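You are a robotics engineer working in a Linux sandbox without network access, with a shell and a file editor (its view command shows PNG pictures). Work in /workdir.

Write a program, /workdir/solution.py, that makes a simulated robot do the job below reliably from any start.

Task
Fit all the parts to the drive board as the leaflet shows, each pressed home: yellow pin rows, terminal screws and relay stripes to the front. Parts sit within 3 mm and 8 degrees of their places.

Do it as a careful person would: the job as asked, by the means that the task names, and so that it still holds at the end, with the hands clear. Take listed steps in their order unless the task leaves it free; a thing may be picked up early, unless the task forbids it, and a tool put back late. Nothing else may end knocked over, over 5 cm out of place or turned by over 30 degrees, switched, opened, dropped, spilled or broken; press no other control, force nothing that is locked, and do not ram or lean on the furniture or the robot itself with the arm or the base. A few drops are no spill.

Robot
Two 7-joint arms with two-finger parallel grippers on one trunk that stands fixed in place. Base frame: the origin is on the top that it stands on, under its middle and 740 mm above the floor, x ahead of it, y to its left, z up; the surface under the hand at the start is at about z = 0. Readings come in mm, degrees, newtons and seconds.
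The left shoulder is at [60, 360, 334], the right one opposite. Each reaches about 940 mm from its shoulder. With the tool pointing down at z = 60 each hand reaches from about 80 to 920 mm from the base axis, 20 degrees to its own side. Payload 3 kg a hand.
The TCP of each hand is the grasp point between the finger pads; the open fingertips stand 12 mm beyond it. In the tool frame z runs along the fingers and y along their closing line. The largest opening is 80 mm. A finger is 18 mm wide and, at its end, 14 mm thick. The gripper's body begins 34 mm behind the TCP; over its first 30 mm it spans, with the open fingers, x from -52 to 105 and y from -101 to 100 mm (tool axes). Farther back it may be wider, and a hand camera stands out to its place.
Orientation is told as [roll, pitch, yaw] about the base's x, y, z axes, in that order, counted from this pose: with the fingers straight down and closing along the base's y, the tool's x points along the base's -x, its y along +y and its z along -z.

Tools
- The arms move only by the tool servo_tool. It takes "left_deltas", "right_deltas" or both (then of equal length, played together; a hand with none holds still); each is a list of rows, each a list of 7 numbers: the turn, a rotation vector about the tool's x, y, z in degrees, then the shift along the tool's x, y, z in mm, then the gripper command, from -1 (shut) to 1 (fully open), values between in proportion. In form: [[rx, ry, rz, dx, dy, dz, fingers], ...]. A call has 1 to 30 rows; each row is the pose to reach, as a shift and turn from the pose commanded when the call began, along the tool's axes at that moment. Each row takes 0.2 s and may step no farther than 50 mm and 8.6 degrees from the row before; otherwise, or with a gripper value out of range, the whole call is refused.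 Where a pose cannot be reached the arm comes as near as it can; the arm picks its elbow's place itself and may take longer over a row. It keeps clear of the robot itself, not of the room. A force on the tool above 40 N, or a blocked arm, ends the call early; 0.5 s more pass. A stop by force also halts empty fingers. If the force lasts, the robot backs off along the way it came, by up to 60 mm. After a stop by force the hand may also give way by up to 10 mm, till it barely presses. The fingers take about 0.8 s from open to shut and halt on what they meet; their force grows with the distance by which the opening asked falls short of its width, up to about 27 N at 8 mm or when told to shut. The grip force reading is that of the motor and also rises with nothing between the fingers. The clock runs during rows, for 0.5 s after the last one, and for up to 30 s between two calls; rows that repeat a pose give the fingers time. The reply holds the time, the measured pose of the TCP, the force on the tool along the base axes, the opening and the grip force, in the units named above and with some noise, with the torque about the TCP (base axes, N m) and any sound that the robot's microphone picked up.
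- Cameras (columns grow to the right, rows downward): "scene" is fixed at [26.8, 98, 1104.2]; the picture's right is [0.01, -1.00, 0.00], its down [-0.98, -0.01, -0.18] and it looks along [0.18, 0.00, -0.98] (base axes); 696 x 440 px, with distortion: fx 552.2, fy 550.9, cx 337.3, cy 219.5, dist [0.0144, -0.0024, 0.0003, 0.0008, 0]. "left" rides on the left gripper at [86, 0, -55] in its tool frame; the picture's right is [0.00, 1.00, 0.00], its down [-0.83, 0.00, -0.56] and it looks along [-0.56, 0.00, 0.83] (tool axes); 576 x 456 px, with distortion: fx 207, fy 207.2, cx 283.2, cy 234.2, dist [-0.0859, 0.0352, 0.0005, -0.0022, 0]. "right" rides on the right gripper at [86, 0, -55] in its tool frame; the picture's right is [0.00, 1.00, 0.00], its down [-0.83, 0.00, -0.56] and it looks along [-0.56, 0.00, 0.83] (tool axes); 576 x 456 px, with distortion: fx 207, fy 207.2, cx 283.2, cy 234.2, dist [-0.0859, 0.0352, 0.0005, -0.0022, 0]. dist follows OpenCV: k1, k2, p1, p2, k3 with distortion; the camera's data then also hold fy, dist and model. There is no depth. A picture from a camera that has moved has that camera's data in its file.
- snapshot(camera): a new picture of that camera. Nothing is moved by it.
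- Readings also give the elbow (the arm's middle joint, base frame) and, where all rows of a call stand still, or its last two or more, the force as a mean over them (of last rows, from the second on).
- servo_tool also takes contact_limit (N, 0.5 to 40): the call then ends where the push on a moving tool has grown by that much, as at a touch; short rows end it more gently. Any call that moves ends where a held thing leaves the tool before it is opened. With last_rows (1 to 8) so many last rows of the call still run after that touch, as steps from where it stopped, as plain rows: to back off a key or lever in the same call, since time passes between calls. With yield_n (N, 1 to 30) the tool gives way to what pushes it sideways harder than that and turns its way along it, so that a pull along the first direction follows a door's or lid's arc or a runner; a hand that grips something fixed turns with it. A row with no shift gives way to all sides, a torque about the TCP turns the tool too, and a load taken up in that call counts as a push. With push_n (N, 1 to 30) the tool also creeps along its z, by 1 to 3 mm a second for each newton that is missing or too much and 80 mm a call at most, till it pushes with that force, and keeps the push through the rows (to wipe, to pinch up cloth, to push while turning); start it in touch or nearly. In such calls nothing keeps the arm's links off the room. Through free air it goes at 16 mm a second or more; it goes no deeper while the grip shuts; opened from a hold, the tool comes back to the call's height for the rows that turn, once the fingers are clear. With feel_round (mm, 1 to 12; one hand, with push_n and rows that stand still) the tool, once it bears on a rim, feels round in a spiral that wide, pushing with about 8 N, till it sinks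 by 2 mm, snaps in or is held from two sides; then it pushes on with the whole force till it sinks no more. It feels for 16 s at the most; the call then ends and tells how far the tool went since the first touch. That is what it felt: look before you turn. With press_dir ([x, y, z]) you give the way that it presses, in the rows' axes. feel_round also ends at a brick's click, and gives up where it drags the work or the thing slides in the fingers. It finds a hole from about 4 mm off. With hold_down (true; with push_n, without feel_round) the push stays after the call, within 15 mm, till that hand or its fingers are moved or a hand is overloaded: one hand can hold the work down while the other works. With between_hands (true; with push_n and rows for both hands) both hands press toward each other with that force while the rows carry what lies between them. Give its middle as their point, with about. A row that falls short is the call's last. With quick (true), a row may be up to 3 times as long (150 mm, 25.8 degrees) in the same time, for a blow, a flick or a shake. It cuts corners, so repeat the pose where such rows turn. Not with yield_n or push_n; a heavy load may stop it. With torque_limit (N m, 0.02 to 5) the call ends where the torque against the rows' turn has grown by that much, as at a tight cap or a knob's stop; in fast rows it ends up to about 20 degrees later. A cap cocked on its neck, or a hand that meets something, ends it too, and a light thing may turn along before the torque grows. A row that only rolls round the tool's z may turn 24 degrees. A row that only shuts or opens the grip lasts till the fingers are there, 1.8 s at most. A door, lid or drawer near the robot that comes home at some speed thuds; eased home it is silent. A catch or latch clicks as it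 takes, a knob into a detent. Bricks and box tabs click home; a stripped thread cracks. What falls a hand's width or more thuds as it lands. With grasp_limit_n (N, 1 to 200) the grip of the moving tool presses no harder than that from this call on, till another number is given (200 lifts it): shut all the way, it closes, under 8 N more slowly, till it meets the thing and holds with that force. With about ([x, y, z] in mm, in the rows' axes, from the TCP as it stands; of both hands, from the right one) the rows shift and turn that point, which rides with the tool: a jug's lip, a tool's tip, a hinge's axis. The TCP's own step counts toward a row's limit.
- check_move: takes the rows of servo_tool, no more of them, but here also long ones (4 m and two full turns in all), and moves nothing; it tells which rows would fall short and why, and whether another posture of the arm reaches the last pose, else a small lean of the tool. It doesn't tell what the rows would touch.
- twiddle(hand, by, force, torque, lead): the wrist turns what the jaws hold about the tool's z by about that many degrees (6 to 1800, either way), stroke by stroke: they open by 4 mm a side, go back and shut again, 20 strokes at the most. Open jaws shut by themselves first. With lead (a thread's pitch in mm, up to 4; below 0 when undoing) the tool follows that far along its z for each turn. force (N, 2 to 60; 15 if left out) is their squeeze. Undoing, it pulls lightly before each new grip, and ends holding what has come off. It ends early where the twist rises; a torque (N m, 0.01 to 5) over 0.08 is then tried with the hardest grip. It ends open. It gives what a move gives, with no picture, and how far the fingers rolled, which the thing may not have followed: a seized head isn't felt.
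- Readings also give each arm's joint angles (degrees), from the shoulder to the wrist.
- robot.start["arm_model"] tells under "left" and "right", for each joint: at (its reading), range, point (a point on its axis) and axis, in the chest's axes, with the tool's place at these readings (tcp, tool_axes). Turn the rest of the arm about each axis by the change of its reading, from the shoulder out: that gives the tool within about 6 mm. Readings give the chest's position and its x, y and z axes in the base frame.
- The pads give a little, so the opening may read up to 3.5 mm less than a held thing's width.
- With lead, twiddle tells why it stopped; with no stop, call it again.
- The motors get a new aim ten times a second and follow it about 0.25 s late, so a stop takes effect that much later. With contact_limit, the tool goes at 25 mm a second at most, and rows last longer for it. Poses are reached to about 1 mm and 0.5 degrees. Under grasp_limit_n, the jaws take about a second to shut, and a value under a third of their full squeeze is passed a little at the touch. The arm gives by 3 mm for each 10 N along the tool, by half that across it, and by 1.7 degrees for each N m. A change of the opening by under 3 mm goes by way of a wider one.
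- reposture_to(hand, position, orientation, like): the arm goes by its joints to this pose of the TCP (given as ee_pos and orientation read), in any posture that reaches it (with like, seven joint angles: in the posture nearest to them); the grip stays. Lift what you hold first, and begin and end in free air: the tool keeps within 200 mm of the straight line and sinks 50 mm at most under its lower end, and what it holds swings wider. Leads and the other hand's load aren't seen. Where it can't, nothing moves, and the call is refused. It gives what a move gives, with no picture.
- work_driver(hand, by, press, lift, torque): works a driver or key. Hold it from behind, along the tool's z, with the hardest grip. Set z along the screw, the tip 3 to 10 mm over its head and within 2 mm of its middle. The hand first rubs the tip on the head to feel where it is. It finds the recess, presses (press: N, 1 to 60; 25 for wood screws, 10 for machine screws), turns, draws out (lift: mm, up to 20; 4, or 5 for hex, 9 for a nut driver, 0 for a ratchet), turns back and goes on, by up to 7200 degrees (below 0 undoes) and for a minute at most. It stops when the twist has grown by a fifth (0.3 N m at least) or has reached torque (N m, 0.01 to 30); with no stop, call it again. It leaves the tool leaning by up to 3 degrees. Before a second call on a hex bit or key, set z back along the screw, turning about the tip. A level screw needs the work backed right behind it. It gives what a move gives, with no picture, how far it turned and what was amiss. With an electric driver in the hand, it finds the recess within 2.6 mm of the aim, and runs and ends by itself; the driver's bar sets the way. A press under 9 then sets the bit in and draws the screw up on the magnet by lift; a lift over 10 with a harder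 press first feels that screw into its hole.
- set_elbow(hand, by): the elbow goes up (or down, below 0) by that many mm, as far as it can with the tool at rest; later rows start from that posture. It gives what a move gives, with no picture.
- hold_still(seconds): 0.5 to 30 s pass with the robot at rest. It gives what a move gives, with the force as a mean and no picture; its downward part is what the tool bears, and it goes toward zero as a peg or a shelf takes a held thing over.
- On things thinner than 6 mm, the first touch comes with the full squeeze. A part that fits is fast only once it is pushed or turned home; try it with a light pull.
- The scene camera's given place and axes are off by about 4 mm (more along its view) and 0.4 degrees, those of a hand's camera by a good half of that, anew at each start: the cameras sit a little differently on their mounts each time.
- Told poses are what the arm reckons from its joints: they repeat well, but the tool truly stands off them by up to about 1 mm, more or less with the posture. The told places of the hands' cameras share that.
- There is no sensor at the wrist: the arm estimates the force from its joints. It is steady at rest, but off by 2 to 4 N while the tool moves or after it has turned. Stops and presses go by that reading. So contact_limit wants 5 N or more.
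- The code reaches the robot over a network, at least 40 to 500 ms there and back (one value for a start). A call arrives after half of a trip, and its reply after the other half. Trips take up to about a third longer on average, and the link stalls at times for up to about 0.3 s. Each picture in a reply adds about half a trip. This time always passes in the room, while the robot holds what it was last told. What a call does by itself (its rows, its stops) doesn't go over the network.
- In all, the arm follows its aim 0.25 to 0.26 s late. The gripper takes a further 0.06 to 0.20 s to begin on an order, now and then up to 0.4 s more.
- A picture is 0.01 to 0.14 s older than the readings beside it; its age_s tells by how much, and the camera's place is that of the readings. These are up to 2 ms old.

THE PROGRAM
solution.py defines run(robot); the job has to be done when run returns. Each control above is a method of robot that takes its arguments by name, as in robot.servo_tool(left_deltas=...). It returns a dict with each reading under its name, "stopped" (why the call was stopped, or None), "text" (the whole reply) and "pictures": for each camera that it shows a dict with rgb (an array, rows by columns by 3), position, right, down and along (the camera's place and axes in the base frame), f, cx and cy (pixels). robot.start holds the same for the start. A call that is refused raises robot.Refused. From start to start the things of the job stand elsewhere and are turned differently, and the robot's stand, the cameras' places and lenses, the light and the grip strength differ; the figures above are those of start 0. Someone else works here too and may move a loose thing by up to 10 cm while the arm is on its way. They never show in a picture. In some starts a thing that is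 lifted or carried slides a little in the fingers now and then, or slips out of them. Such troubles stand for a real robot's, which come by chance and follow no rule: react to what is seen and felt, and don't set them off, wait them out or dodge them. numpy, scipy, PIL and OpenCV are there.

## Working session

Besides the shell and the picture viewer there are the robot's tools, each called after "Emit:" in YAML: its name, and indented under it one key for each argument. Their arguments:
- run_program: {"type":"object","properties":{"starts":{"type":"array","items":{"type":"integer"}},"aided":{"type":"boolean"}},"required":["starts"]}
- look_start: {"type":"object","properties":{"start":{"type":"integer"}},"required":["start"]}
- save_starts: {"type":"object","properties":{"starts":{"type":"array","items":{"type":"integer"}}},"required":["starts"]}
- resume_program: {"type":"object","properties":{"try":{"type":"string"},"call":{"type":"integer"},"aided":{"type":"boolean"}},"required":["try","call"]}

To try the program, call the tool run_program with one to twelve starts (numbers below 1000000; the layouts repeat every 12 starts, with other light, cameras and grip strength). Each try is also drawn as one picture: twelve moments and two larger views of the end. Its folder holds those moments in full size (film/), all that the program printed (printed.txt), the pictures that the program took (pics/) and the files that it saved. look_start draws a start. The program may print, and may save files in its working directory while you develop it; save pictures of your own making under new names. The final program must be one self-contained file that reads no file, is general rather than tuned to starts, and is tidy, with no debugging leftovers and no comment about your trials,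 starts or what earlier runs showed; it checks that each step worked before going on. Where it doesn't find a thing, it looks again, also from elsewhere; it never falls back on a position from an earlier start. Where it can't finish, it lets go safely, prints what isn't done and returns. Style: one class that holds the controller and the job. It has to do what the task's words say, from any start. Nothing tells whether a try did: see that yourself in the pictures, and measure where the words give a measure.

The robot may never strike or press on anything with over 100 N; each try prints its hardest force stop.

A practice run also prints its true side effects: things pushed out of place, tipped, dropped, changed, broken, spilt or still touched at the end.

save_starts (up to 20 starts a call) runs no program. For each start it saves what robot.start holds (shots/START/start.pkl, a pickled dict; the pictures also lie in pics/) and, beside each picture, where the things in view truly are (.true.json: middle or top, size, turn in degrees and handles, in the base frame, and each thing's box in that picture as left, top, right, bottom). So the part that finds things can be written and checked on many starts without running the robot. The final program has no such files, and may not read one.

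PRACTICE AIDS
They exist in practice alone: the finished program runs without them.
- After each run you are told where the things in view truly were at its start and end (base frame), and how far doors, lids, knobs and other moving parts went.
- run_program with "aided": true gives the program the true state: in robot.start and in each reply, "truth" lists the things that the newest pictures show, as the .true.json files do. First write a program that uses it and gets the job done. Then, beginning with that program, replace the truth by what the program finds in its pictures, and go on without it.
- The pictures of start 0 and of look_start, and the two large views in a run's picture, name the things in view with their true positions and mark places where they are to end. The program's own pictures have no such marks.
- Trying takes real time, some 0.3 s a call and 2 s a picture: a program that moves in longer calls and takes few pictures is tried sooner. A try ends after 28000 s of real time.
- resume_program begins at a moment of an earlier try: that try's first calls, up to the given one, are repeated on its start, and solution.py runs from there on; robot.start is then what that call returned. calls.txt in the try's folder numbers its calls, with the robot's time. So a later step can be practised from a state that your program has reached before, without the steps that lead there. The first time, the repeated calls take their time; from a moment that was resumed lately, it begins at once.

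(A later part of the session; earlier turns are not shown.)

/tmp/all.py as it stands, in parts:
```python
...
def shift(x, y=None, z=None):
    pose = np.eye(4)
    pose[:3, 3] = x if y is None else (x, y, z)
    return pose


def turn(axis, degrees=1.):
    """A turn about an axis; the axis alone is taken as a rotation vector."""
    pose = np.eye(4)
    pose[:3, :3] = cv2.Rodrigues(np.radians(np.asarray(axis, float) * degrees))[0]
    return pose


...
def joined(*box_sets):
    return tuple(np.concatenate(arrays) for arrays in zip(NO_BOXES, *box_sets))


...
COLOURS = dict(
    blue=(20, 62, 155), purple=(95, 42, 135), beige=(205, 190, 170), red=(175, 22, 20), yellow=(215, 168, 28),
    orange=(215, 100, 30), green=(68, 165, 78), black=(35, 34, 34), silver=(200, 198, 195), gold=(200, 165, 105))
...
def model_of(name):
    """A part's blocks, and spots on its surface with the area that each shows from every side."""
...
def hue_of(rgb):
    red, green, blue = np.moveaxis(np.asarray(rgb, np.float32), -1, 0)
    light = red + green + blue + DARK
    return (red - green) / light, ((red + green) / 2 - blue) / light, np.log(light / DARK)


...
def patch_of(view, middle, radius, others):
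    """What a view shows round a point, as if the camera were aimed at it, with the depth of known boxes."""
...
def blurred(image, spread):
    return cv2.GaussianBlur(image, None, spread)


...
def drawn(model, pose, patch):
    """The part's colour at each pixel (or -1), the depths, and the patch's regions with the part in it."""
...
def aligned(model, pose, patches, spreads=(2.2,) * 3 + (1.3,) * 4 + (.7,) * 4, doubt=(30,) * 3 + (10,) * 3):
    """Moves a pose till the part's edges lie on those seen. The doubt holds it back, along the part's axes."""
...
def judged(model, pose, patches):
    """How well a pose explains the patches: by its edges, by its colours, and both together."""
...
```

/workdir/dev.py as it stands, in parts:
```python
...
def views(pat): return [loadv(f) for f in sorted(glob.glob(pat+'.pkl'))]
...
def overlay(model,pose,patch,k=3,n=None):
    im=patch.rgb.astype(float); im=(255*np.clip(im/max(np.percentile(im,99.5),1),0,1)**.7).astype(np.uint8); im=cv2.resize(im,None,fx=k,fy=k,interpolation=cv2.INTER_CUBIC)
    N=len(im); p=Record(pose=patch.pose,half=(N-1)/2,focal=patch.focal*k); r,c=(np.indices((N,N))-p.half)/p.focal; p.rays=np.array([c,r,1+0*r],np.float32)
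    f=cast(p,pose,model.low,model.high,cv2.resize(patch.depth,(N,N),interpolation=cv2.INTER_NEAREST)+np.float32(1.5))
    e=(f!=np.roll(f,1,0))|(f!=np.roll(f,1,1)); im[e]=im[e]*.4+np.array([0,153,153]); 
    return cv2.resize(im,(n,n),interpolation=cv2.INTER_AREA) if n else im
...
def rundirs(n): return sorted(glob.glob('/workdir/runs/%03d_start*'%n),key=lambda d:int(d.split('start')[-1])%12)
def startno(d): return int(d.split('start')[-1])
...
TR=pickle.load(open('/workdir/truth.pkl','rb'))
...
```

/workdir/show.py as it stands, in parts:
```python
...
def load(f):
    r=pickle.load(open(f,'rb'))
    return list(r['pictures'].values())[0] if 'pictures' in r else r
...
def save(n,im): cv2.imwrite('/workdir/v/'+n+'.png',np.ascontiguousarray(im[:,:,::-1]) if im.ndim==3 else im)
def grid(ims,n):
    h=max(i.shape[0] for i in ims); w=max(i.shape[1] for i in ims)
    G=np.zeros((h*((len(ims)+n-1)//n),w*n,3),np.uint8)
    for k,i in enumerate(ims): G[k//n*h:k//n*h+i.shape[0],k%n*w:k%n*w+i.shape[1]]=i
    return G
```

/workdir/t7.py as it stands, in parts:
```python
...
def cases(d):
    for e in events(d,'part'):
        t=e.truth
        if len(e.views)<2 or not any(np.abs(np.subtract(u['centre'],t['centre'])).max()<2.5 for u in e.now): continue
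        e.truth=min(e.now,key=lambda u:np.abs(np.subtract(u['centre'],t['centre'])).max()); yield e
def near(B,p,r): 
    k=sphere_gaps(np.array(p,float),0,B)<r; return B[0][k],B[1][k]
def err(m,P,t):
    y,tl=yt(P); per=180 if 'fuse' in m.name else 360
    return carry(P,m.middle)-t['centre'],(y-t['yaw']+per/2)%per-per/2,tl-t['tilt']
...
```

```bash
cd /workdir && cat src/i_look.py; cat dev.py devwrap.py mk.sh e7.py t7.py t6.py ed.py
```

```text
    # ------------------------------------------------------------ looking

    def snapshot(self, picture=None):
        """A view from the working hand's camera."""
        arm = self.arm
        picture = picture or self.robot.snapshot(camera=arm.name)['pictures'][arm.name]
        told = camera_pose(picture)
        arm.offsets.append((told - inverse(arm.frame) @ self.tool() @ CAMERA)[:3, 3])
        told = shift(-np.mean(arm.offsets, 0)) @ told
        view = Record(hand=arm.name, rgb=np.ascontiguousarray(picture['rgb']), lens=arm.lens, told=told,
                      pose=arm.frame @ told @ arm.mount, clear=clear_of_hand(arm.lens, round(self.width())))
        spheres = [arm_shape(hand, self.reading[hand + '_joint angles'])[1][0] for hand in HANDS]
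        return masked(view, FIXED_PARTS, spheres)

    def viewpoints(self, point, distance, earlier, field, lowest, subject):
        """Free poses of the tool whose camera shows a point, each with its worth, the best first."""
        random, count = self.random, 1200
        angles = random.uniform((-180, -25, -25), (180, 38, 25), (count, 3))
        tools = np.tile(self.arm.aim, (count, 1, 1))
        tools[200:, :3, :3] = Rotation.from_euler('ZYX', angles[200:] * (1, -1, 1), True).as_matrix() @ DOWN[:3, :3]
        rays = unit(np.c_[random.uniform(-field, field, (count, 2)) * (1, .5) - (0, .3), np.ones(count)])
        sides = -np.einsum('nij,nj->ni', (tools @ CAMERA)[:, :3, :3], rays)
        distances = distance * (1 + .7 * random.random(count) ** 3)
        tools[:, :3, 3] += point + sides * distances[:, None] - (tools @ CAMERA)[:, :3, 3]
        usable = (sides[:, 2] > np.sin(np.radians(lowest))) & (tool_gap(tools, hand_boxes(0), self.obstacles()) > 14)
        tools, sides, distances = tools[usable], sides[usable], distances[usable]
        spots = point + np.array([(7, 0, 1), (-7, 0, 1), (0, 7, 1), (0, -7, 1), (0, 0, 4)])[:, None]
        shown = (ray_reach(spots, sides + 0 * spots, self.obstacles(subject)) > distances).mean(0)
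        seen_from = np.array([-Z] + [unit(view.pose[:3, 3] - point) for view in earlier])
        novelty = np.minimum(np.degrees(np.arccos(np.clip(sides @ seen_from.T, -1, 1))).min(1), 65)
        worth = novelty + 100 * shown - 80 * distances / distance
        return [(tools[index], worth[index]) for index in np.argsort(-worth) if shown[index] > .3]

    def look_at(self, point, distance, earlier=(), field=.75, lowest=30, subject=None, arms=None):
        """A view of a point from about a distance, from a side that earlier views haven't shown.

        The point is seen within a field about the picture's clear middle, from higher than the lowest angle.
        """
        viewpoints, choices = self.viewpoints(point, distance, earlier, field, lowest, subject), []
        for arm in arms or [self.arm]:
            costs = ((.4 * self.effort(arm, tool) + 12 * (arm is not self.arm) - worth, arm, tool)
                     for tool, worth in viewpoints)
            choices += itertools.islice((choice for choice in costs if choice[0] < np.inf), 40)
        for _, arm, tool in sorted(choices, key=lambda choice: choice[0])[:8]:
            with contextlib.suppress(Setback):
                self.use(arm)
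                arm.opening = 0.
                self.go(tool)
                return self.snapshot()
        raise Setback('no camera can get a view')

    def arms_for(self, point):
        """Both arms, first the one that reaches a point more easily."""
        def awkwardness(arm):
            reach = np.linalg.norm((point - carry(MIRROR[arm.name], SHOULDER))[:2])
            return max(3 * (260 - reach), reach - 700, 0) + 15 * (arm is not self.arm)
        return sorted(self.arms, key=awkwardness)

    def sweep(self, xs, ys, height):
        """Views from a height, over as many points of a grid as the cameras can get at."""
        views, points = [], [np.array([x, y, height - 100.]) for x in xs for y in ys]
        while points:
            nearest = np.argmin([np.linalg.norm(point - self.arm.aim[:3, 3])
                                 + 1e4 * (self.arms_for(point)[0] is not self.arm) for point in points])
            point = points.pop(nearest)
            with contextlib.suppress(Setback):
                self.use(self.arms_for(point)[0])
                views.append(self.look_at(point, 100, field=.1, lowest=80))
        return views

    def calibrate(self):
        """Sets the working arm and its camera right by the board's print; the first arm sets the board right."""
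        arm, views = self.arm, []
        for number, aim in enumerate(3 * [(-55, -35), (-50, 30), (0, 0), (50, 35), (55, -30)] * 2):
            with contextlib.suppress(Setback):
                views.append(self.look_at(carry(self.board, (*aim, 14)), 105, views, field=.3, lowest=48))
            if number % 10 == 9:
                told_aim = inverse(arm.frame) @ arm.aim
                for reach in (16, 4, 3):
                    arm.frame, arm.mount, agreed = calibration(views, self.board, reach)
                    if not any(other.calibrated for other in self.arms):
                        level = shift(*arm.frame[:2, 3], 0) @ turn(Z, rotation_vector(arm.frame)[2])
                        self.board, arm.frame = inverse(level) @ self.board, inverse(level) @ arm.frame
                    for view in views:
                        view.pose = arm.frame @ view.told @ arm.mount
                arm.aim, arm.calibrated = arm.frame @ told_aim, agreed >= 50
                if arm.calibrated:
                    return
        raise Setback(f"the {arm.name} camera cannot read the board's print")

    def map_table(self, views):
        for view in views:
            arm = self.arms[HANDS.index(view.hand)]
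            view.pose = arm.frame @ view.told @ arm.mount
        self.walls, self.pads = find_walls(views), find_pads(views)
        self.supports = joined(self.pads, placed(self.board, joined(BOARD_BOXES, SOCKET_BOXES)))
        walls = tuple(array[1:] for array in self.walls)
        self.clutter = find_clutter(views, joined(FIXED_PARTS, walls, self.supports))

    def overview(self):
        """Maps the room from high above."""
        views = []
        for self.arm in self.arms:
            views.append(self.snapshot(self.robot.start['pictures'][self.arm.name]))
        self.walls = find_walls(views)
        for self.arm in self.arms:
            self.arm.opening = 0.
            self.slide(shift(0, 0, max(TALLEST + 70 - self.arm.aim[2, 3], 0)) @ self.arm.aim, rest=3)
            self.park()
            views.append(self.snapshot())
        self.walls = find_walls(views)
        far, left = (self.walls[0][k + 1, k, 3] - self.walls[1][k + 1, k] for k in (0, 1))
        self.clutter = boxes_of([(220, 1500, -1500, 1500, 0, TALLEST)])
        for height in (TALLEST + 130, TALLEST + 200):
            views += self.sweep((220, far - 130), np.linspace(-330, left - 170, 4), height)
            self.board = find_board(views)
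            if self.board is not None:
                break
        else:
            raise Setback('the drive board is not to be seen')
        self.map_table(views)
        return views

    def survey(self):
        """Maps the room, sets the cameras right, and maps it again from nearer."""
        views = self.overview()
        for arm in self.arms_for(self.arm.aim[:3, 3]):
            self.use(arm)
            self.calibrate()
        x, y, _ = self.board[:3, 3]
        near = self.sweep(x + np.array([-210, -40, 120]), y + np.array([-400, -230, -60, 110, 270]), 230)
        self.map_table(views + near)
        return views, near
import os; os.environ["OMP_NUM_THREADS"]=os.environ["OPENBLAS_NUM_THREADS"]="1"
import glob,pickle,time,sys,json,os
_s=''.join(open(_f).read() for _f in sorted(glob.glob('/workdir/src/*.py'))); open('/tmp/all.py','w').write(_s); exec(compile(_s,'/tmp/all.py','exec'))
from show import *
np.set_printoptions(suppress=True,precision=2,linewidth=200,legacy="1.25")
_L={}
def mkview(p):
    k=(p['f'],p['cx'],p['cy'])
    if k not in _L:
        _L[k]=lens_of(p); _L[k].clear=clear_of_hand(_L[k],80) if p['f']==207 else np.ones(p['rgb'].shape[:2],np.uint8)
    return Record(rgb=p['rgb'],pose=camera_pose(p),told=camera_pose(p),lens=_L[k],clear=_L[k].clear)
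def start(s): return pickle.load(open(f'/workdir/shots/{s}/start.pkl','rb'))
def closeup(v,c,half=20,n=256,up=Z):
    "virtual pinhole view aimed at c"
    c=np.array(c,float); d=unit(c-v.pose[:3,3]); r=unit(np.cross(d,up)); u=np.cross(d,r)
    g=np.linspace(-half,half,n)
    return cv2.remap(v.rgb,project(v,c+g[None,:,None]*r+g[:,None,None]*u).astype(np.float32),None,cv2.INTER_CUBIC)
def loadv(f):
    r=pickle.load(open(f,'rb')); cam=list(r['pictures'])[0]; v=mkview(r['pictures'][cam]); v.r=r; v.hand=cam; v.name=os.path.basename(f)[:-4]
    if cam!='scene':
        v.clear=clearc(round(r['last'][cam+'_grip_width']))
        v.tool=shift(np.array(r['last'][cam+'_ee_pos'])); v.tool[:3,:3]=Rotation.from_euler('xyz',r['last'][cam+'_orientation'],degrees=True).as_matrix(); v.tool=v.tool@DOWN
    return v
def views(pat): return [loadv(f) for f in sorted(glob.glob(pat+'.pkl'))]
def calviews(pat,sub):
    V=views(pat+sub); c=pickle.load(open(pat+'.cal','rb'))
    for v in V: v.pose=c['poses'].get(v.name,shift(-c['b'])@v.pose@c['mount'])
    return V
def ortho(V,o,ex,ey,u0,u1,v0,v1,S,tick=5,gamma=.6,fingers=True):
    us=np.arange(u0,u1,S); vs=np.arange(v1,v0,-S)
    P=np.array(o)+us[None,:,None]*np.array(ex)+vs[:,None,None]*np.array(ey)
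    acc=0;W=1e-9
    for v in V:
        px=project(v,P); res=np.minimum(np.linalg.norm(np.gradient(px,axis=0),axis=-1),np.linalg.norm(np.gradient(px,axis=1),axis=-1))/S
        w=(inside(v,px,2)&~(fingers&(px[...,1]>285)&(abs(px[...,0]-283)>70))&(px[...,1]<405))*res**3
        acc=acc+cv2.remap(v.rgb,px.astype(np.float32),None,cv2.INTER_CUBIC)*w[...,None]; W=W+w[...,None]
    im=(255*(acc/W/255)**gamma).astype(np.uint8)
    for u in np.arange(np.ceil(u0/tick)*tick,u1,tick):
        x=int(round((u-u0)/S)); big=abs(u/tick)%(4 if tick==5 else 5)<.01; im[:10 if big else 5,x:x+1]=(255,255,0); im[-5:,x:x+1]=(255,255,0)
        if big: cv2.putText(im,'%g'%u,(x-8,22),0,.4,(255,255,0)); im[::8,x:x+1]=(255,0,255)
    for w in np.arange(np.ceil(v0/tick)*tick,v1,tick):
        y=int(round((v1-w)/S)); big=abs(w/tick)%(4 if tick==5 else 5)<.01; im[y:y+1,:10 if big else 5]=(255,255,0); im[y:y+1,-5:]=(255,255,0)
        if big: cv2.putText(im,'%g'%w,(12,y+4),0,.4,(255,255,0)); im[y:y+1,::8]=(255,0,255)
    return im
def sheet(name,items,n=300,cols=6):
    ims=[]
    for pat,sub,half in items:
        for v in calviews('runs/008_start'+pat,sub):
            im=closeup(v,v.r['thing']['centre'],half,n).astype(float); im=(255*np.clip(im/np.percentile(im,99.5),0,1)**.7).astype(np.uint8); cv2.putText(im,v.name[-8:],(2,14),0,.5,(255,255,0)); ims.append(im)
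    save(name,grid(ims,cols))
def overlay(model,pose,patch,k=3,n=None):
    im=patch.rgb.astype(float); im=(255*np.clip(im/max(np.percentile(im,99.5),1),0,1)**.7).astype(np.uint8); im=cv2.resize(im,None,fx=k,fy=k,interpolation=cv2.INTER_CUBIC)
    N=len(im); p=Record(pose=patch.pose,half=(N-1)/2,focal=patch.focal*k); r,c=(np.indices((N,N))-p.half)/p.focal; p.rays=np.array([c,r,1+0*r],np.float32)
    f=cast(p,pose,model.low,model.high,cv2.resize(patch.depth,(N,N),interpolation=cv2.INTER_NEAREST)+np.float32(1.5))
    e=(f!=np.roll(f,1,0))|(f!=np.roll(f,1,1)); im[e]=im[e]*.4+np.array([0,153,153]); 
    return cv2.resize(im,(n,n),interpolation=cv2.INTER_AREA) if n else im
SETS=[('12/right',4),('12/right',8),('12/right',9),('12/right',11),('12/right',12),('12/right',0),('3/left',1),('3/left',2),('3/right',5),('3/right',14),('6/left',1),('6/left',0)]
def yt(P): return np.degrees([np.arctan2(P[1,0],P[0,0]),np.arccos(np.clip(P[2,2],-1,1))])
@functools.cache
def clearc(w): return clear_of_hand([l for k,l in _L.items() if k[0]==207][0],w)
def stack(V,P):
    I=[];M=[]
    for v in V:
        px=project(v,P); I.append(sample(v.rgb,px)); M.append(in_sight(v,px))
    return np.array(I),np.array(M)

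WALL=[550,550,550,550,800,650,750,700,750,650,650,650]
def loadall(f):
    out=[]; f=open(f,'rb')
    while True:
        try: out.append(pickle.load(f))
        except Exception: return out
def events(d,kind=None):
    "events of a run folder, views restored"
    st=pickle.load(open(d+'/tape.pk','rb'))[3]
    lens={h:lens_of(dict(st['pictures'][h],rgb=np.zeros((456,576,3)))) for h in HANDS}
    files=picfiles(d)
    def fat(x):
        if isinstance(x,dict) and 'view' in x: return Record(number=x['view'],hand=x['hand'],pose=x['pose'],told=x['told'],clear=cv2.imdecode(x['clear'],0),lens=lens[x['hand']],rgb=np.ascontiguousarray(cv2.imread(files.get(x['view'],d+'/pics/000_%s.png'%x['hand']))[...,::-1]))
        if isinstance(x,dict) and 'model' in x: return model_of(x['model'])
        if isinstance(x,Record): return Record(**{k:fat(v) for k,v in vars(x).items()})
        if isinstance(x,(list,tuple)): return type(x)(fat(v) for v in x)
        return x
    return [fat(e) for e in loadall(d+'/events.pk') if kind is None or e.kind==kind]
def wire(v,B,k=2,im=None,col=(255,0,255)):
    if im is None: im=cv2.resize((255*(v.rgb/255)**.6).astype(np.uint8),None,fx=k,fy=k,interpolation=cv2.INTER_CUBIC)
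    for P,h in zip(*B):
        C=carry(P,CORNERS*h)
        for i in range(8):
            for j in range(i):
                if abs(CORNERS[i]-CORNERS[j]).sum()==2:
                    px=project(v,np.linspace(C[i],C[j],int(np.linalg.norm(C[i]-C[j])/1.5)+12)); px=((px[inside(v,px)]+.5)*k).astype(int); im[px[:,1],px[:,0]]=col
    return im
def rundirs(n): return sorted(glob.glob('/workdir/runs/%03d_start*'%n),key=lambda d:int(d.split('start')[-1])%12)
def startno(d): return int(d.split('start')[-1])
def picfiles(d):
    F=sorted(glob.glob(d+'/pics/*.png'),key=lambda f:int(os.path.basename(f).split('_')[0])); N=[n for n,name,kw,r in loadall(d+'/tape.pk') if name=='snapshot']
    return dict(zip(N,F[len(F)-len(N):]))
TR=pickle.load(open('/workdir/truth.pkl','rb'))
def topx(P): return np.stack([(1000-P[...,1])/4,(920-P[...,0])/4],-1)
def drawb(im,B,col=None):
    for P,h in zip(*B):
        top=P[2,3]+h[2]; c=col or tuple(int(x) for x in cv2.applyColorMap(np.uint8([[min(255,top*.85)]]),cv2.COLORMAP_JET)[0,0,::-1])
        cv2.polylines(im,[cv2.convexHull(topx(carry(P,CORNERS*h)).round().astype(np.int32))],True,c)
def toolof(r,h):
    T=shift(np.array(r[h+'_ee_pos'])); T[:3,:3]=Rotation.from_euler('xyz',r[h+'_orientation'],degrees=True).as_matrix(); return T@DOWN


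# ======================= development wrapper =======================
import time, pickle, copy
np.set_printoptions(suppress=True, precision=1, linewidth=200, legacy='1.25')
LOG = open('log.txt', 'w')
def log(*a): print(*a, file=LOG, flush=True)
def show(T): return '%s %s' % (T[:3, 3].round(1), Rotation.from_matrix(T[:3, :3]).as_euler('xyz', degrees=True).round(1))
class Spy:
    def __init__(self, robot):
        self.robot, self.start, self.Refused, self.n, self.tape = robot, robot.start, robot.Refused, 0, open('tape.pk', 'wb')
        self.t0 = time.time(); self.truth = robot.start.get('truth'); self.keep('start', {}, robot.start)
    def keep(self, name, kw, r):
        if isinstance(r, dict): r = {**r, 'pictures': {c: {k: v for k, v in p.items() if k != 'rgb'} for c, p in r.get('pictures', {}).items()}}
        pickle.dump((self.n, name, kw, r), self.tape); self.tape.flush()
    def __getattr__(self, name):
        def call(**kw):
            self.n += 1
            try: r = getattr(self.robot, name)(**kw)
            except self.Refused as e:
                log('  #%d' % self.n, name, 'REFUSED', {k: np.round(v) if k != 'hand' and 'deltas' not in k else '' for k, v in kw.items()}, e); self.keep(name, kw, str(e)); raise
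            self.keep(name, kw, r)
            if r.get('truth'): self.truth = r['truth']
            if 'time' in r:
                h = kw.get('hand') or ('left' if 'left_deltas' in kw else 'right')
                extra = {k: v for k, v in r.items() if not k.startswith(('left', 'right', 'chest', 'stop', 'hardest', 'head')) and k not in ('text', 'time', 'truth', 'pictures')}
                dq = ''
                if 'like' in kw: dq = np.abs(np.array(r[h + '_joint angles']) - kw['like']).max().round()
                elif name == 'servo_tool':
                    a = self.job; q = followed(h, a.joints()[None], np.array([a.arm.aim @ nudge(np.array(row)) for row in kw[h + '_deltas']]))[0][0, -1]
                    dq = np.abs(q - r[h + '_joint angles']).max().round()
                log('  #%d' % self.n, name[:5], h[0], len(kw.get(h + '_deltas', '')), r[h + '_ee_pos'], r[h + '_orientation'], [round(x) for x in r[h + '_joint angles']], 'dq', dq, 'F', r[h + '_force'], 'w', r[h + '_grip_width'], r[h + '_grasp_force'], r['stopped'] or '', 't', r['time'], int(time.time() - self.t0), int(time.process_time()), extra or '')
            return r
        return call
def slim(x):
    if isinstance(x, Record) and hasattr(x, 'rgb') and hasattr(x, 'number'): return dict(view=x.number, hand=x.hand, pose=x.pose, told=x.told, clear=cv2.imencode('.png', x.clear)[1])
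    if isinstance(x, Record) and hasattr(x, 'spots'): return dict(model=x.name)
    if isinstance(x, Record): return Record(**{k: slim(v) for k, v in vars(x).items() if k not in ('lens', 'patches')})
    if isinstance(x, (list, tuple)): return type(x)(slim(v) for v in x)
    return x
class Dev(Assembler):
    def __init__(self, robot):
        super().__init__(Spy(robot)); self.robot.job = self; self.events = open('events.pk', 'wb')
    def snapshot(self, picture=None):
        v = super().snapshot(picture); v.number = self.robot.n if picture is None else 0
        return v
    def event(self, kind, **kw):
        pickle.dump(slim(Record(kind=kind, n=self.robot.n, walls=self.walls, clutter=self.clutter, supports=self.supports, board=self.board, things=self.things, **kw)), self.events); self.events.flush()
_init = Setback.__init__
def _logged(self, *a): log('SETBACK', *a); _init(self, *a)
Setback.__init__ = _logged
cat src/*.py devwrap.py truthlit.py "$1" > solution.py
def run(robot):
    j = Dev(robot)
    high, near = j.survey()
    log('board', show(j.board), [(show(a.frame), show(a.mount), np.mean(a.offsets,0)) for a in j.arms])
    j.event('survey', high=high, near=near)
    j.things = true_things(layout_of(robot)); left = list(j.things)
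    while left:
        t = left.pop(np.argmin([np.linalg.norm(t.middle - j.arm.aim[:3, 3]) for t in left]))
        log('PART', t.truth); views = []
        for k in range(4):
            try: views.append(j.look_at(np.maximum(t.middle,(-999,-999,4)), 85, views, subject=t, arms=j.arms))
            except Setback: pass
        now=[u for u in j.robot.truth if u['name']==t.truth['name']]
        j.event('part', views=views, truth=t.truth, now=now)
from dev import *
from multiprocessing import Pool
def cases(d):
    for e in events(d,'part'):
        t=e.truth
        if len(e.views)<2 or not any(np.abs(np.subtract(u['centre'],t['centre'])).max()<2.5 for u in e.now): continue
        e.truth=min(e.now,key=lambda u:np.abs(np.subtract(u['centre'],t['centre'])).max()); yield e
def near(B,p,r): 
    k=sphere_gaps(np.array(p,float),0,B)<r; return B[0][k],B[1][k]
def err(m,P,t):
    y,tl=yt(P); per=180 if 'fuse' in m.name else 360
    return carry(P,m.middle)-t['centre'],(y-t['yaw']+per/2)%per-per/2,tl-t['tilt']
def job(d):
    R=np.random.default_rng(0); out=[]
    for i,e in enumerate(cases(d)):
        t=e.truth; m=model_of(t['name']); c=np.array(t['centre'])+R.normal(size=3)*1.5; t0=time.time()
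        B=near(joined(e.walls,e.supports),c,60)
        P=[patch_of(v,c,m.radius+8,B) for v in e.views[:3]]
        F=sorted([judged(m,aligned(m,p,P),P) for p in likely_poses(m,P,c,R)],key=lambda f:-f.score)
        out.append((startno(d),i,t,[(f.pose,f.score,f.edges,f.colour) for f in F],time.time()-t0))
    return out
if __name__=='__main__':
    O=sum(Pool(2).map(job,rundirs(15)),[]); pickle.dump(O,open('fits.pkl','wb'))
    bad=0
    for s,i,t,F,dt in O:
        m=model_of(t['name']); E=[err(m,f[0],t) for f in F]; ok=[np.abs(e[0]).max()<2 and abs(e[1])<5 and abs(e[2])<7 for e in E]
        if not ok[0]: bad+=1; print(s,i,t['name'][:12],t['centre'],t['tilt'],E[0][0].round(1),'y%.0f t%.0f'%E[0][1:],['%.0f%s'%(f[1],'*'*int(o)) for f,o in zip(F,ok)])
    print(len(O),bad,np.mean([o[-1] for o in O]))
from dev import *
def sightings(views, room, board):
    cells=plane(shift(*board[:2,3],0),380,520,2.5); heights=(3,10,17,24,31)
    colours=[list(COLOURS).index(c) for c in ('blue','purple','beige','red','yellow','orange','green','black')]
    total=np.zeros((len(heights),)+cells.shape[:2]+(len(colours),),np.float32); weight=np.full(total.shape[:3],1e-7,np.float32)
    for v in views:
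        v=masked(v,room); ground=masked(v,placed(board,BOARD_BOXES)).clear>0
        ev=np.ascontiguousarray(np.moveaxis(colour_evidence(blurred(v.rgb,.7),v.rgb[ground])[colours],0,-1))
        for k,h in enumerate(heights):
            px=project(v,cells+h*Z); d=cells-v.pose[:3,3]; w=in_sight(v,px)*(1e5/dot(d,d))**2
            total[k]+=sample(ev,px)*w[...,None]; weight[k]+=w
    M=(total-2*.02)/(weight[...,None]+.02)
    S=np.array([blurred(m,1.6) for m in M])
    return cells,S.max(0),np.take(heights,S.argmax(0)),colours
if __name__=='__main__':
  ims=[]
  for d in rundirs(15):
    e=events(d,'survey')[0]; L=startno(d)%12; t=time.time()
    cells,S,H,cols=sightings(e.near,joined(FIXED_PARTS,tuple(a[1:] for a in e.walls),e.clutter),e.board)
    out=[]
    for k,c in enumerate(cols):
        s=S[...,k]; pk=(s==cv2.dilate(s,disc(22,2.5)))&(s>-1.2); P=cells[pk]; v=s[pk]; o=np.argsort(-v)
        T=[t for t in TR[L] if t['name'] in LOOKS and LOOKS[t['name']][0][0]==list(COLOURS)[c]]
        D=np.array([np.hypot(*(P[:,:2]-t['centre'][:2]).T) for t in T]).reshape(len(T),-1)
        onb=(np.abs(carry(inverse(e.board),P)[:,:2])<(144,87)).all(1)
        false=(D.min(0)>20)
        out.append('%s %s/%s/b%d'%(list(COLOURS)[c][:3],','.join('%.1f'%v[x<13].max(initial=-9) for x in D),','.join('%.1f'%x for x in np.sort(v[false&~onb])[::-1][:2]),(false&onb).sum()))
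    print(L,' '.join(out),'%.0fs'%(time.time()-t))
    rgb=np.array(list(COLOURS.values()),float)[cols]; rgb[-1]=(0,255,255); rgb*=255/rgb.max(1)[:,None]
    ims.append(np.rot90((rgb[S.argmax(-1)]*np.clip((S.max(-1)+1.6)/2.5,0,1)[...,None]).astype(np.uint8)))
  save('a',cv2.resize(grid(ims,4),None,fx=1,fy=1))
import sys
def rep(f,a,b,n=1):
    s=open('/workdir/'+f).read()
    assert s.count(a)>=1 and (n==0 or s.count(a)==n),(f,a[:60],s.count(a))
    open('/workdir/'+f,'w').write(s.replace(a,b))
def swap(f,start,end,new):
    "replace from start up to (not including) end"
    s=open('/workdir/'+f).read(); i=s.index(start); j=s.index(end,i+1) if end else len(s)
    open('/workdir/'+f,'w').write(s[:i]+new+s[j:])
```

View /workdir/start0/pics/000_scene.png

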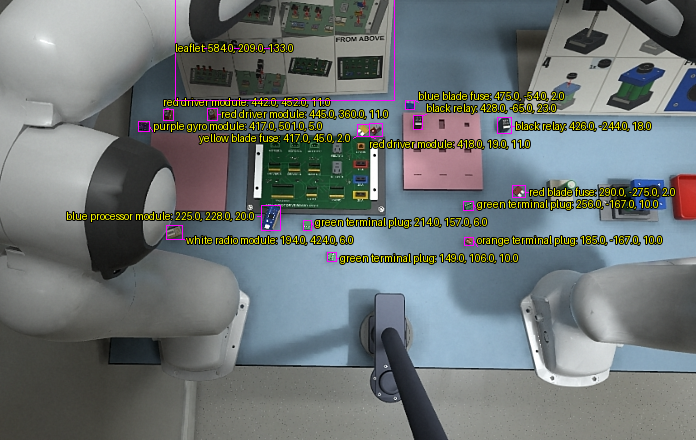

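```bash
cd /workdir && cat truthlit.py | cut -c1-300 | tail -12; cat mock.py; cat show.py; python3 -c "
from dev import *
for L in (0,2):
  for t in TR[L]:
    print(L,t['name'],t['centre'],t.get('yaw'),t.get('tilt'),t.get('size'))
"
```

```text
TR={0: [{'name': 'blue processor module', 'centre': [225.0, 228.0, 20.0], 'size': [46.0, 25.0, 13.0], 'yaw': -19.0, 'tilt': 5, 'foot_top_z': [11.0, 29.0]}, {'name': 'purple gyro module', 'centre': [417.0, 501.0, 5.0], 'size': [21.0, 18.0, 10.0], 'yaw': 83.0, 'tilt': 0, 'foot_top_z': [0.0, 10.0]}, {'
def layout_of(robot):
    return max(TR,key=lambda L:sum(np.abs(np.subtract(a['centre'],b['centre'])).max()<4 for a in TR[L] for b in robot.start['truth']))
def true_things(L):
    out=[]
    for t in TR[L]:
        s=np.array(t['size'])/2
        if t['tilt']>20: s[:2]=s.max()*1.2
        out.append(Record(middle=np.array(t['centre']),truth=t,boxes=boxes_of([(-s[0],s[0],-s[1],s[1],0,t['foot_top_z'][1])],shift(*t['centre'][:2],0)@turn(Z,t['yaw']))))
    return out
import sys,os
os.makedirs('/tmp/mock',exist_ok=True)
from dev import start
src=open('/workdir/solution.py').read(); os.chdir('/tmp/mock'); exec(compile(src,'/workdir/solution.py','exec'))
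class Mock:
    class Refused(Exception): pass
    def __init__(s,n):
        s.start=start(n); s.r=dict(s.start); s.q={h:np.array(s.r[h+'_joint angles']) for h in HANDS}; s.r['stopped']=None; s.r.pop('arm_model')
    def upd(s,h):
        T=arm_shape(h,s.q[h])[0][0]; s.r=dict(s.r,pictures={}); s.r[h+'_joint angles']=s.q[h].tolist(); s.r[h+'_ee_pos']=T[:3,3].round(1).tolist(); s.r[h+'_orientation']=Rotation.from_matrix((T@DOWN)[:3,:3]).as_euler('xyz',degrees=True).round(1).tolist(); return s.r
    def servo_tool(s,**kw):
        h='left' if 'left_deltas' in kw else 'right'; rows=np.array(kw[h+'_deltas']); T=arm_shape(h,s.q[h])[0][0]
        s.q[h]=followed(h,s.q[h][None],np.array([T@nudge(r) for r in rows]))[0][0,-1]; s.r[h+'_grip_width']=(rows[-1,6]+1)*40; return s.upd(h)
    def reposture_to(s,hand,like,**kw): s.q[hand]=np.array(like); return s.upd(hand)
    def snapshot(s,camera):
        C=arm_shape(camera,s.q[camera])[0][0]@CAMERA
        return dict(pictures={camera:dict(s.start['pictures'][camera],position=C[:3,3],right=C[:3,0],down=C[:3,1],along=C[:3,2])})
if __name__=='__main__':
    _w=[550,550,550,550,800,650,750,700,750,650,650,650][int(sys.argv[1])%12]; find_walls=lambda v:boxes_of([(-900,1500,-1500,1500,-200,0),(730-50*(_w in(700,800)),1500,-1500,1500,0,2000),(-900,1500,_w,1500,0,2000)])
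    run(Mock(int(sys.argv[1]))); print(open('log.txt').read())
import pickle,sys,cv2,numpy as np
def load(f):
    r=pickle.load(open(f,'rb'))
    return list(r['pictures'].values())[0] if 'pictures' in r else r
def up(im,k=2,flip=True):
    if flip: im=im[::-1,::-1]
    return cv2.resize(np.ascontiguousarray(im),None,fx=k,fy=k,interpolation=cv2.INTER_CUBIC)
def save(n,im): cv2.imwrite('/workdir/v/'+n+'.png',np.ascontiguousarray(im[:,:,::-1]) if im.ndim==3 else im)
def grid(ims,n):
    h=max(i.shape[0] for i in ims); w=max(i.shape[1] for i in ims)
    G=np.zeros((h*((len(ims)+n-1)//n),w*n,3),np.uint8)
    for k,i in enumerate(ims): G[k//n*h:k//n*h+i.shape[0],k%n*w:k%n*w+i.shape[1]]=i
    return G
0 blue processor module [225.0, 228.0, 20.0] -19.0 5 [46.0, 25.0, 13.0]
0 purple gyro module [417.0, 501.0, 5.0] 83.0 0 [21.0, 18.0, 10.0]
0 white radio module [194.0, 424.0, 6.0] -70.0 0 [30.0, 20.0, 13.0]
0 red driver module [445.0, 360.0, 11.0] 20.0 0 [21.0, 15.0, 22.0]
0 green terminal plug [214.0, 157.0, 6.0] 84.0 90 [15.0, 12.0, 20.0]
0 red driver module [442.0, 452.0, 11.0] -9.0 0 [21.0, 15.0, 22.0]
0 green terminal plug [256.0, -167.0, 10.0] -68.0 0 [15.0, 12.0, 20.0]
0 red driver module [418.0, 19.0, 11.0] 131.0 0 [21.0, 15.0, 22.0]
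0 green terminal plug [149.0, 106.0, 10.0] 160.0 0 [15.0, 12.0, 20.0]
0 orange terminal plug [185.0, -167.0, 10.0] 58.0 0 [10.0, 12.0, 20.0]
0 black relay [428.0, -66.0, 23.0] -90.0 0 [16.0, 23.0, 35.0]
0 black relay [426.0, -244.0, 18.0] -82.0 0 [16.0, 23.0, 35.0]
0 red blade fuse [290.0, -275.0, 2.0] 140.0 87 [19.0, 5.0, 19.0]
0 blue blade fuse [475.0, -54.0, 2.0] -94.0 87 [19.0, 5.0, 19.0]
0 yellow blade fuse [417.0, 45.0, 2.0] 43.0 87 [19.0, 5.0, 19.0]
0 leaflet [584.0, 209.0, 133.0] -87.0 0 [420.0, 193.0, 265.0]
0 slotted pad [372.0, -118.0, 8.0] -90.0 0 [160.0, 164.0, 15.0]
0 leaflet [554.0, -495.0, 133.0] -90.0 0 [420.0, 193.0, 265.0]
0 module pad [320.0, 402.0, 7.0] -90.0 0 [160.0, 164.0, 14.0]
0 black clamp knob [270.0, -495.0, 92.0] -90.0 0 [28.0, 28.0, 16.0]
2 blue processor module [398.0, 294.0, 10.0] -22.0 15 [46.0, 25.0, 13.0]
2 purple gyro module [246.0, 453.0, 19.0] 159.0 0 [21.0, 18.0, 10.0]
2 white radio module [193.0, 300.0, 6.0] 138.0 0 [30.0, 20.0, 13.0]
2 red driver module [440.0, 379.0, 8.0] 133.0 123 [21.0, 15.0, 22.0]
2 green terminal plug [478.0, -123.0, 10.0] 10.0 0 [15.0, 12.0, 20.0]
2 red driver module [421.0, 474.0, 11.0] -36.0 0 [21.0, 15.0, 22.0]
2 green terminal plug [221.0, -270.0, 10.0] -49.0 0 [15.0, 12.0, 20.0]
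2 red driver module [336.0, 522.0, 11.0] 9.0 0 [21.0, 15.0, 22.0]
2 green terminal plug [83.0, -65.0, 10.0] 7.0 0 [15.0, 12.0, 20.0]
2 orange terminal plug [449.0, 62.0, 10.0] -92.0 0 [10.0, 12.0, 20.0]
2 black relay [398.0, -25.0, 12.0] 1.0 90 [16.0, 23.0, 35.0]
2 black relay [382.0, -132.0, 23.0] 89.0 0 [16.0, 23.0, 35.0]
2 red blade fuse [461.0, 21.0, 2.0] -50.0 87 [19.0, 5.0, 19.0]
2 blue blade fuse [412.0, 191.0, 6.0] 10.0 90 [19.0, 5.0, 19.0]
2 yellow blade fuse [287.0, -14.0, 2.0] 40.0 87 [19.0, 5.0, 19.0]
2 module pad [320.0, 402.0, 7.0] -90.0 0 [160.0, 164.0, 14.0]
2 leaflet [605.0, 187.0, 133.0] -86.0 0 [420.0, 193.0, 265.0]
2 leaflet [554.0, -495.0, 133.0] -90.0 0 [420.0, 193.0, 265.0]
2 slotted pad [326.0, -131.0, 8.0] -91.0 0 [160.0, 164.0, 15.0]
2 black clamp knob [270.0, -495.0, 92.0] -90.0 0 [28.0, 28.0, 16.0]
```

```bash
cd /workdir && cat > t8.py <<'EOF'
from t7 import *
O={(s,i):(t,F) for s,i,t,F,dt in pickle.load(open('fits.pkl','rb'))}
want=eval(sys.argv[1]); ims=[]
for s in sorted({w[0] for w in want}):
    d=[d for d in rundirs(15) if startno(d)==s][0]
    for i,e in enumerate(cases(d)):
        if (s,i) in want:
            t,F=O[s,i]; m=model_of(t['name']); c=np.array(t['centre']); B=near(joined(e.walls,e.supports),c,60)
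            for k in range(3):
                im=overlay(m,F[0][0],patch_of(e.views[min(k,len(e.views)-1)],c,m.radius+8,B),3,230); cv2.putText(im,'%d,%d'%(s,i),(2,14),0,.5,(255,255,0)); ims.append(im)
save('a',grid(ims,6))
EOF
python3 t8.py "[(72,8),(77,8),(78,13),(79,11),(81,1),(81,6),(81,9),(78,12),(80,4),(78,2),(80,13),(81,12)]"
```

```text
(no output)
```

View /workdir/v/a.png

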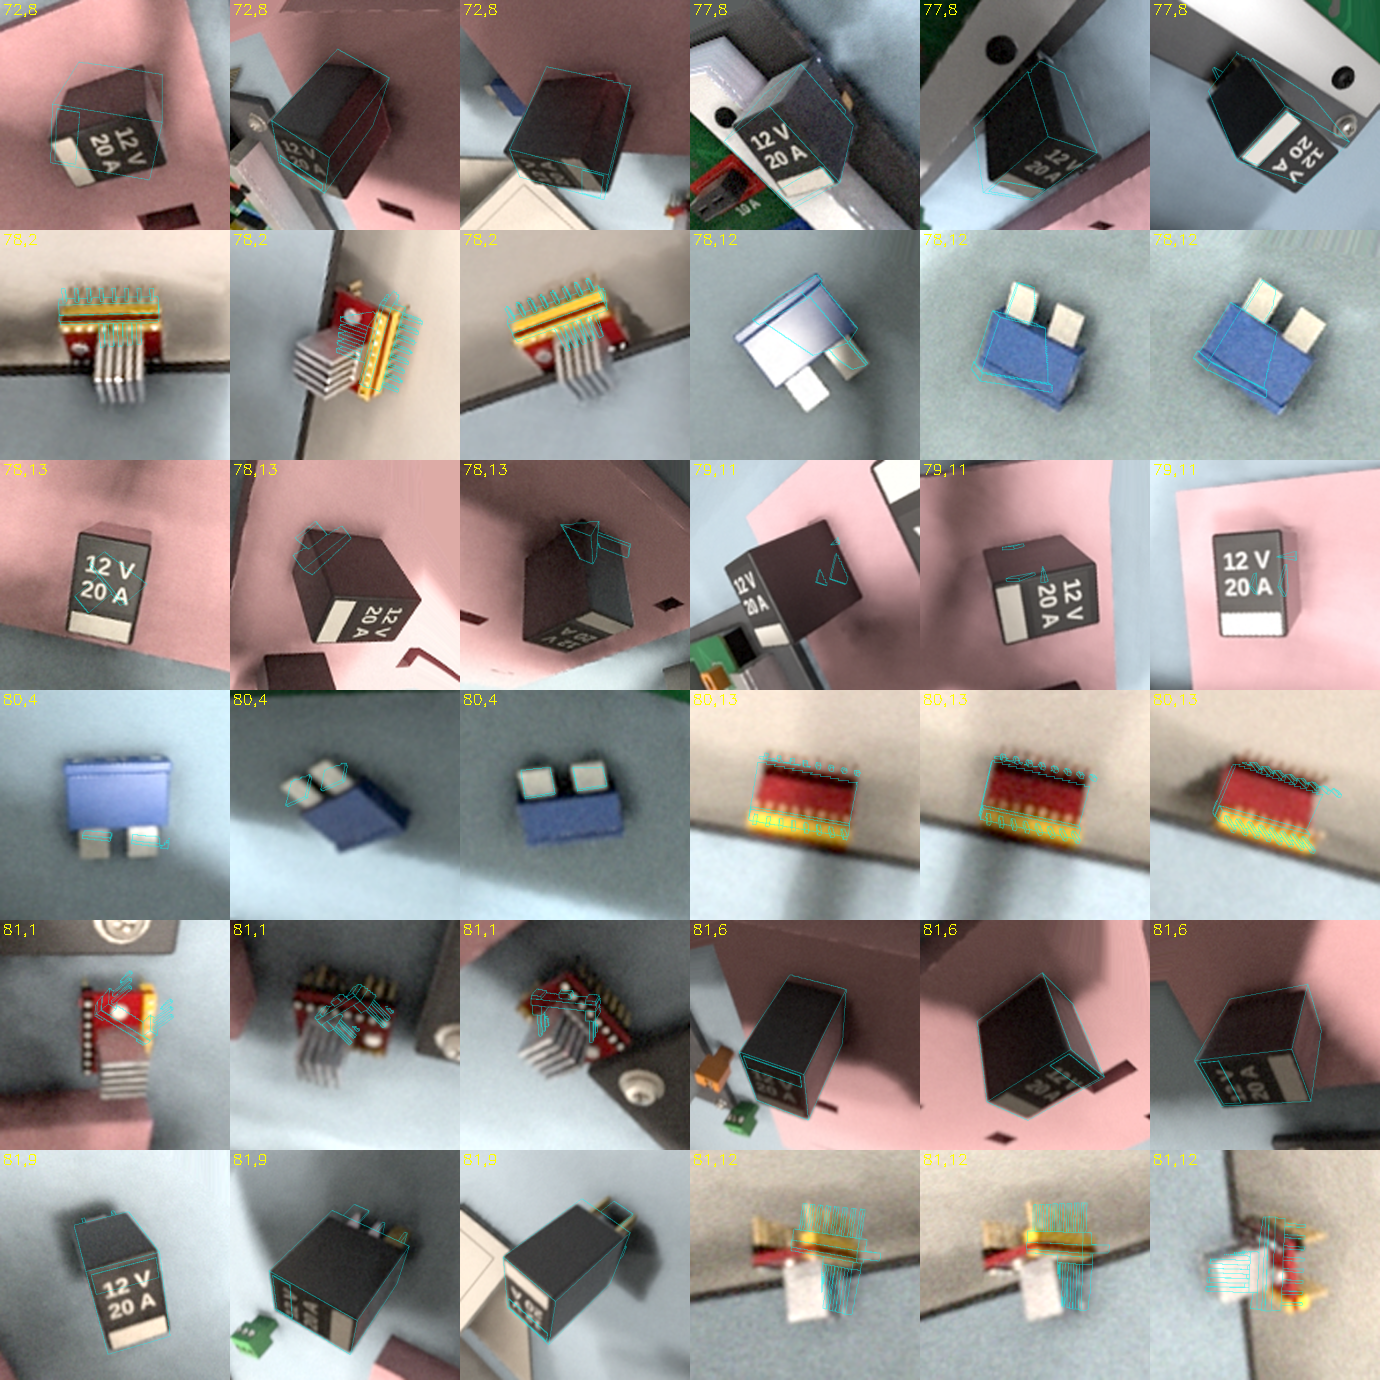

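```bash
cd /workdir && cat > a.py <<'EOF'
from t7 import *
O={(s,i):(t,F) for s,i,t,F,dt in pickle.load(open('fits.pkl','rb'))}
def job(d):
    out=[]
    for i,e in enumerate(cases(d)):
        t,F=O[startno(d),i]; m=model_of(t['name']); c=np.array(t['centre']); B=near(joined(tuple(a[:1] for a in e.walls),e.supports),c,60)
        E=[err(m,f[0],t) for f in F]; ok=[f[0] for f,x in zip(F,E) if np.abs(x[0]).max()<2 and abs(x[1])<5 and abs(x[2])<7]
        if t['tilt']<3: p=shift(c)@turn(Z,t['yaw'])@shift(-m.middle)
        elif ok: p=ok[0]
        elif 'fuse' in m.name and t['tilt']==87:
            P=[patch_of(v,c,m.radius+8,B) for v in e.views]
            p=max([judged(m,shift(c)@turn(Z,t['yaw'])@turn(X,a)@shift(-m.middle),P) for a in (87,-87)],key=lambda f:f.edges).pose
        else: print('skip',startno(d),i,t); continue
        P=[patch_of(v,c,m.radius+8,B) for v in e.views]; p=aligned(m,p,P)
        S=[]
        for q in P:
            col,_,reg=drawn(m,p,q)
            for k in set(m.colours):
                mk=(cv2.erode((col==k).astype(np.uint8),np.ones((3,3),np.uint8))>0)&q.valid
                if mk.any(): S.append((k,blurred(q.rgb,.7)[mk]))
        out.append((startno(d),i,m.name,p,S))
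    return out
R=sum(Pool(2).map(job,rundirs(15)),[]); pickle.dump(R,open('good.pkl','wb'))
EOF
time python3 a.py
cat > a.py <<'EOF'
from dev import *
R=pickle.load(open('good.pkl','rb')); N=list(COLOURS); G={}
for s,i,n,p,S in R:
    for k,px in S: G.setdefault((N[k],n.split()[-1] if n.split()[-1]!='module' else n.split()[1][:4]),[]).append(px[np.random.randint(len(px),size=150)])
ims=[]
for key in sorted(G):
    px=np.concatenate(G[key]); a,b,l=hue_of(px)
    if key[0]=='gold' and key[1]!='driv' or key[0] in('yellow','black') and key[1] in('gyro','radi','proc'): continue
    im=np.full((250,400,3),128,np.uint8); im[125,:250]=0; im[:,125]=0
    f=lambda x:np.clip(125+x*170,0,249).astype(int)
    im[f(-b),f(a)]=(255*(px/255)**.6)
    im[np.clip(249-l*70,0,249).astype(int),np.clip(255+np.hypot(a,b)*170,0,399).astype(int)]=(255*(px/255)**.6)
    g=np.exp(np.linspace(-.9,.9,9))*.45; a,b,l=hue_of(g[:,None]*COLOURS[key[0]])
    for x,y in [*zip(f(a),f(-b)),*zip((255+np.hypot(a,b)*170).astype(int),(249-l*70).astype(int))]: cv2.circle(im,(int(x),int(y)),2,(0,255,255),1)
    cv2.putText(im,' '.join(key),(2,14),0,.5,(255,255,0)); ims.append(im); print(key,np.median(px,0),np.percentile(px.sum(1),[5,95]))
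save('a',grid(ims,4))
EOF
python3 a.py
```

```text
skip 78 2 {'name': 'red driver module', 'centre': [242.0, 737.0, 4.0], 'size': [21.0, 15.0, 22.0], 'yaw': -180.0, 'tilt': 71, 'foot_top_z': [-7.0, 15.0]}
skip 80 13 {'name': 'red driver module', 'centre': [382.0, 742.0, -2.0], 'size': [21.0, 15.0, 22.0], 'yaw': -180.0, 'tilt': 170, 'foot_top_z': [-14.0, 10.0]}
skip 81 12 {'name': 'red driver module', 'centre': [394.0, 635.0, 7.0], 'size': [21.0, 15.0, 22.0], 'yaw': 85.0, 'tilt': 90, 'foot_top_z': [-4.0, 17.0]}
('beige', 'radi') [81. 73. 61.] [108. 471.]
('black', 'driv') [32. 25. 23.] [  9. 231.]
('black', 'plug') [14. 15.  8.] [  6. 154.]
('black', 'relay') [21. 17. 17.] [ 16.   246.05]
('blue', 'fuse') [24. 38. 65.] [ 50.  387.1]
('blue', 'proc') [12. 25. 48.] [ 45. 246.]
('gold', 'driv') [52. 38. 25.] [ 52.   233.55]
('green', 'plug') [24. 50. 28.] [ 39. 364.]
('orange', 'plug') [76. 39. 15.] [ 52. 376.]
('purple', 'gyro') [42. 20. 48.] [ 48. 249.]
('red', 'driv') [44.5  5.   5. ] [ 21. 161.]
('red', 'fuse') [62. 19. 16.] [ 44. 353.]
('silver', 'driv') [58. 52. 51.] [ 72. 394.]
('silver', 'fuse') [98. 93. 86.] [145. 730.]
('silver', 'plug') [92. 89. 81.] [131. 695.]
('silver', 'proc') [107.  99.  90.] [ 76. 740.]
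('silver', 'radi') [90. 82. 71.] [120. 552.]
('silver', 'relay') [100.  91.  80.] [130. 710.]
('yellow', 'driv') [83. 65. 32.] [ 85. 367.]
('yellow', 'fuse') [71. 53. 12.] [ 62.   468.05]
real	0m26.782s
user	0m49.297s
sys	0m0.562s
```

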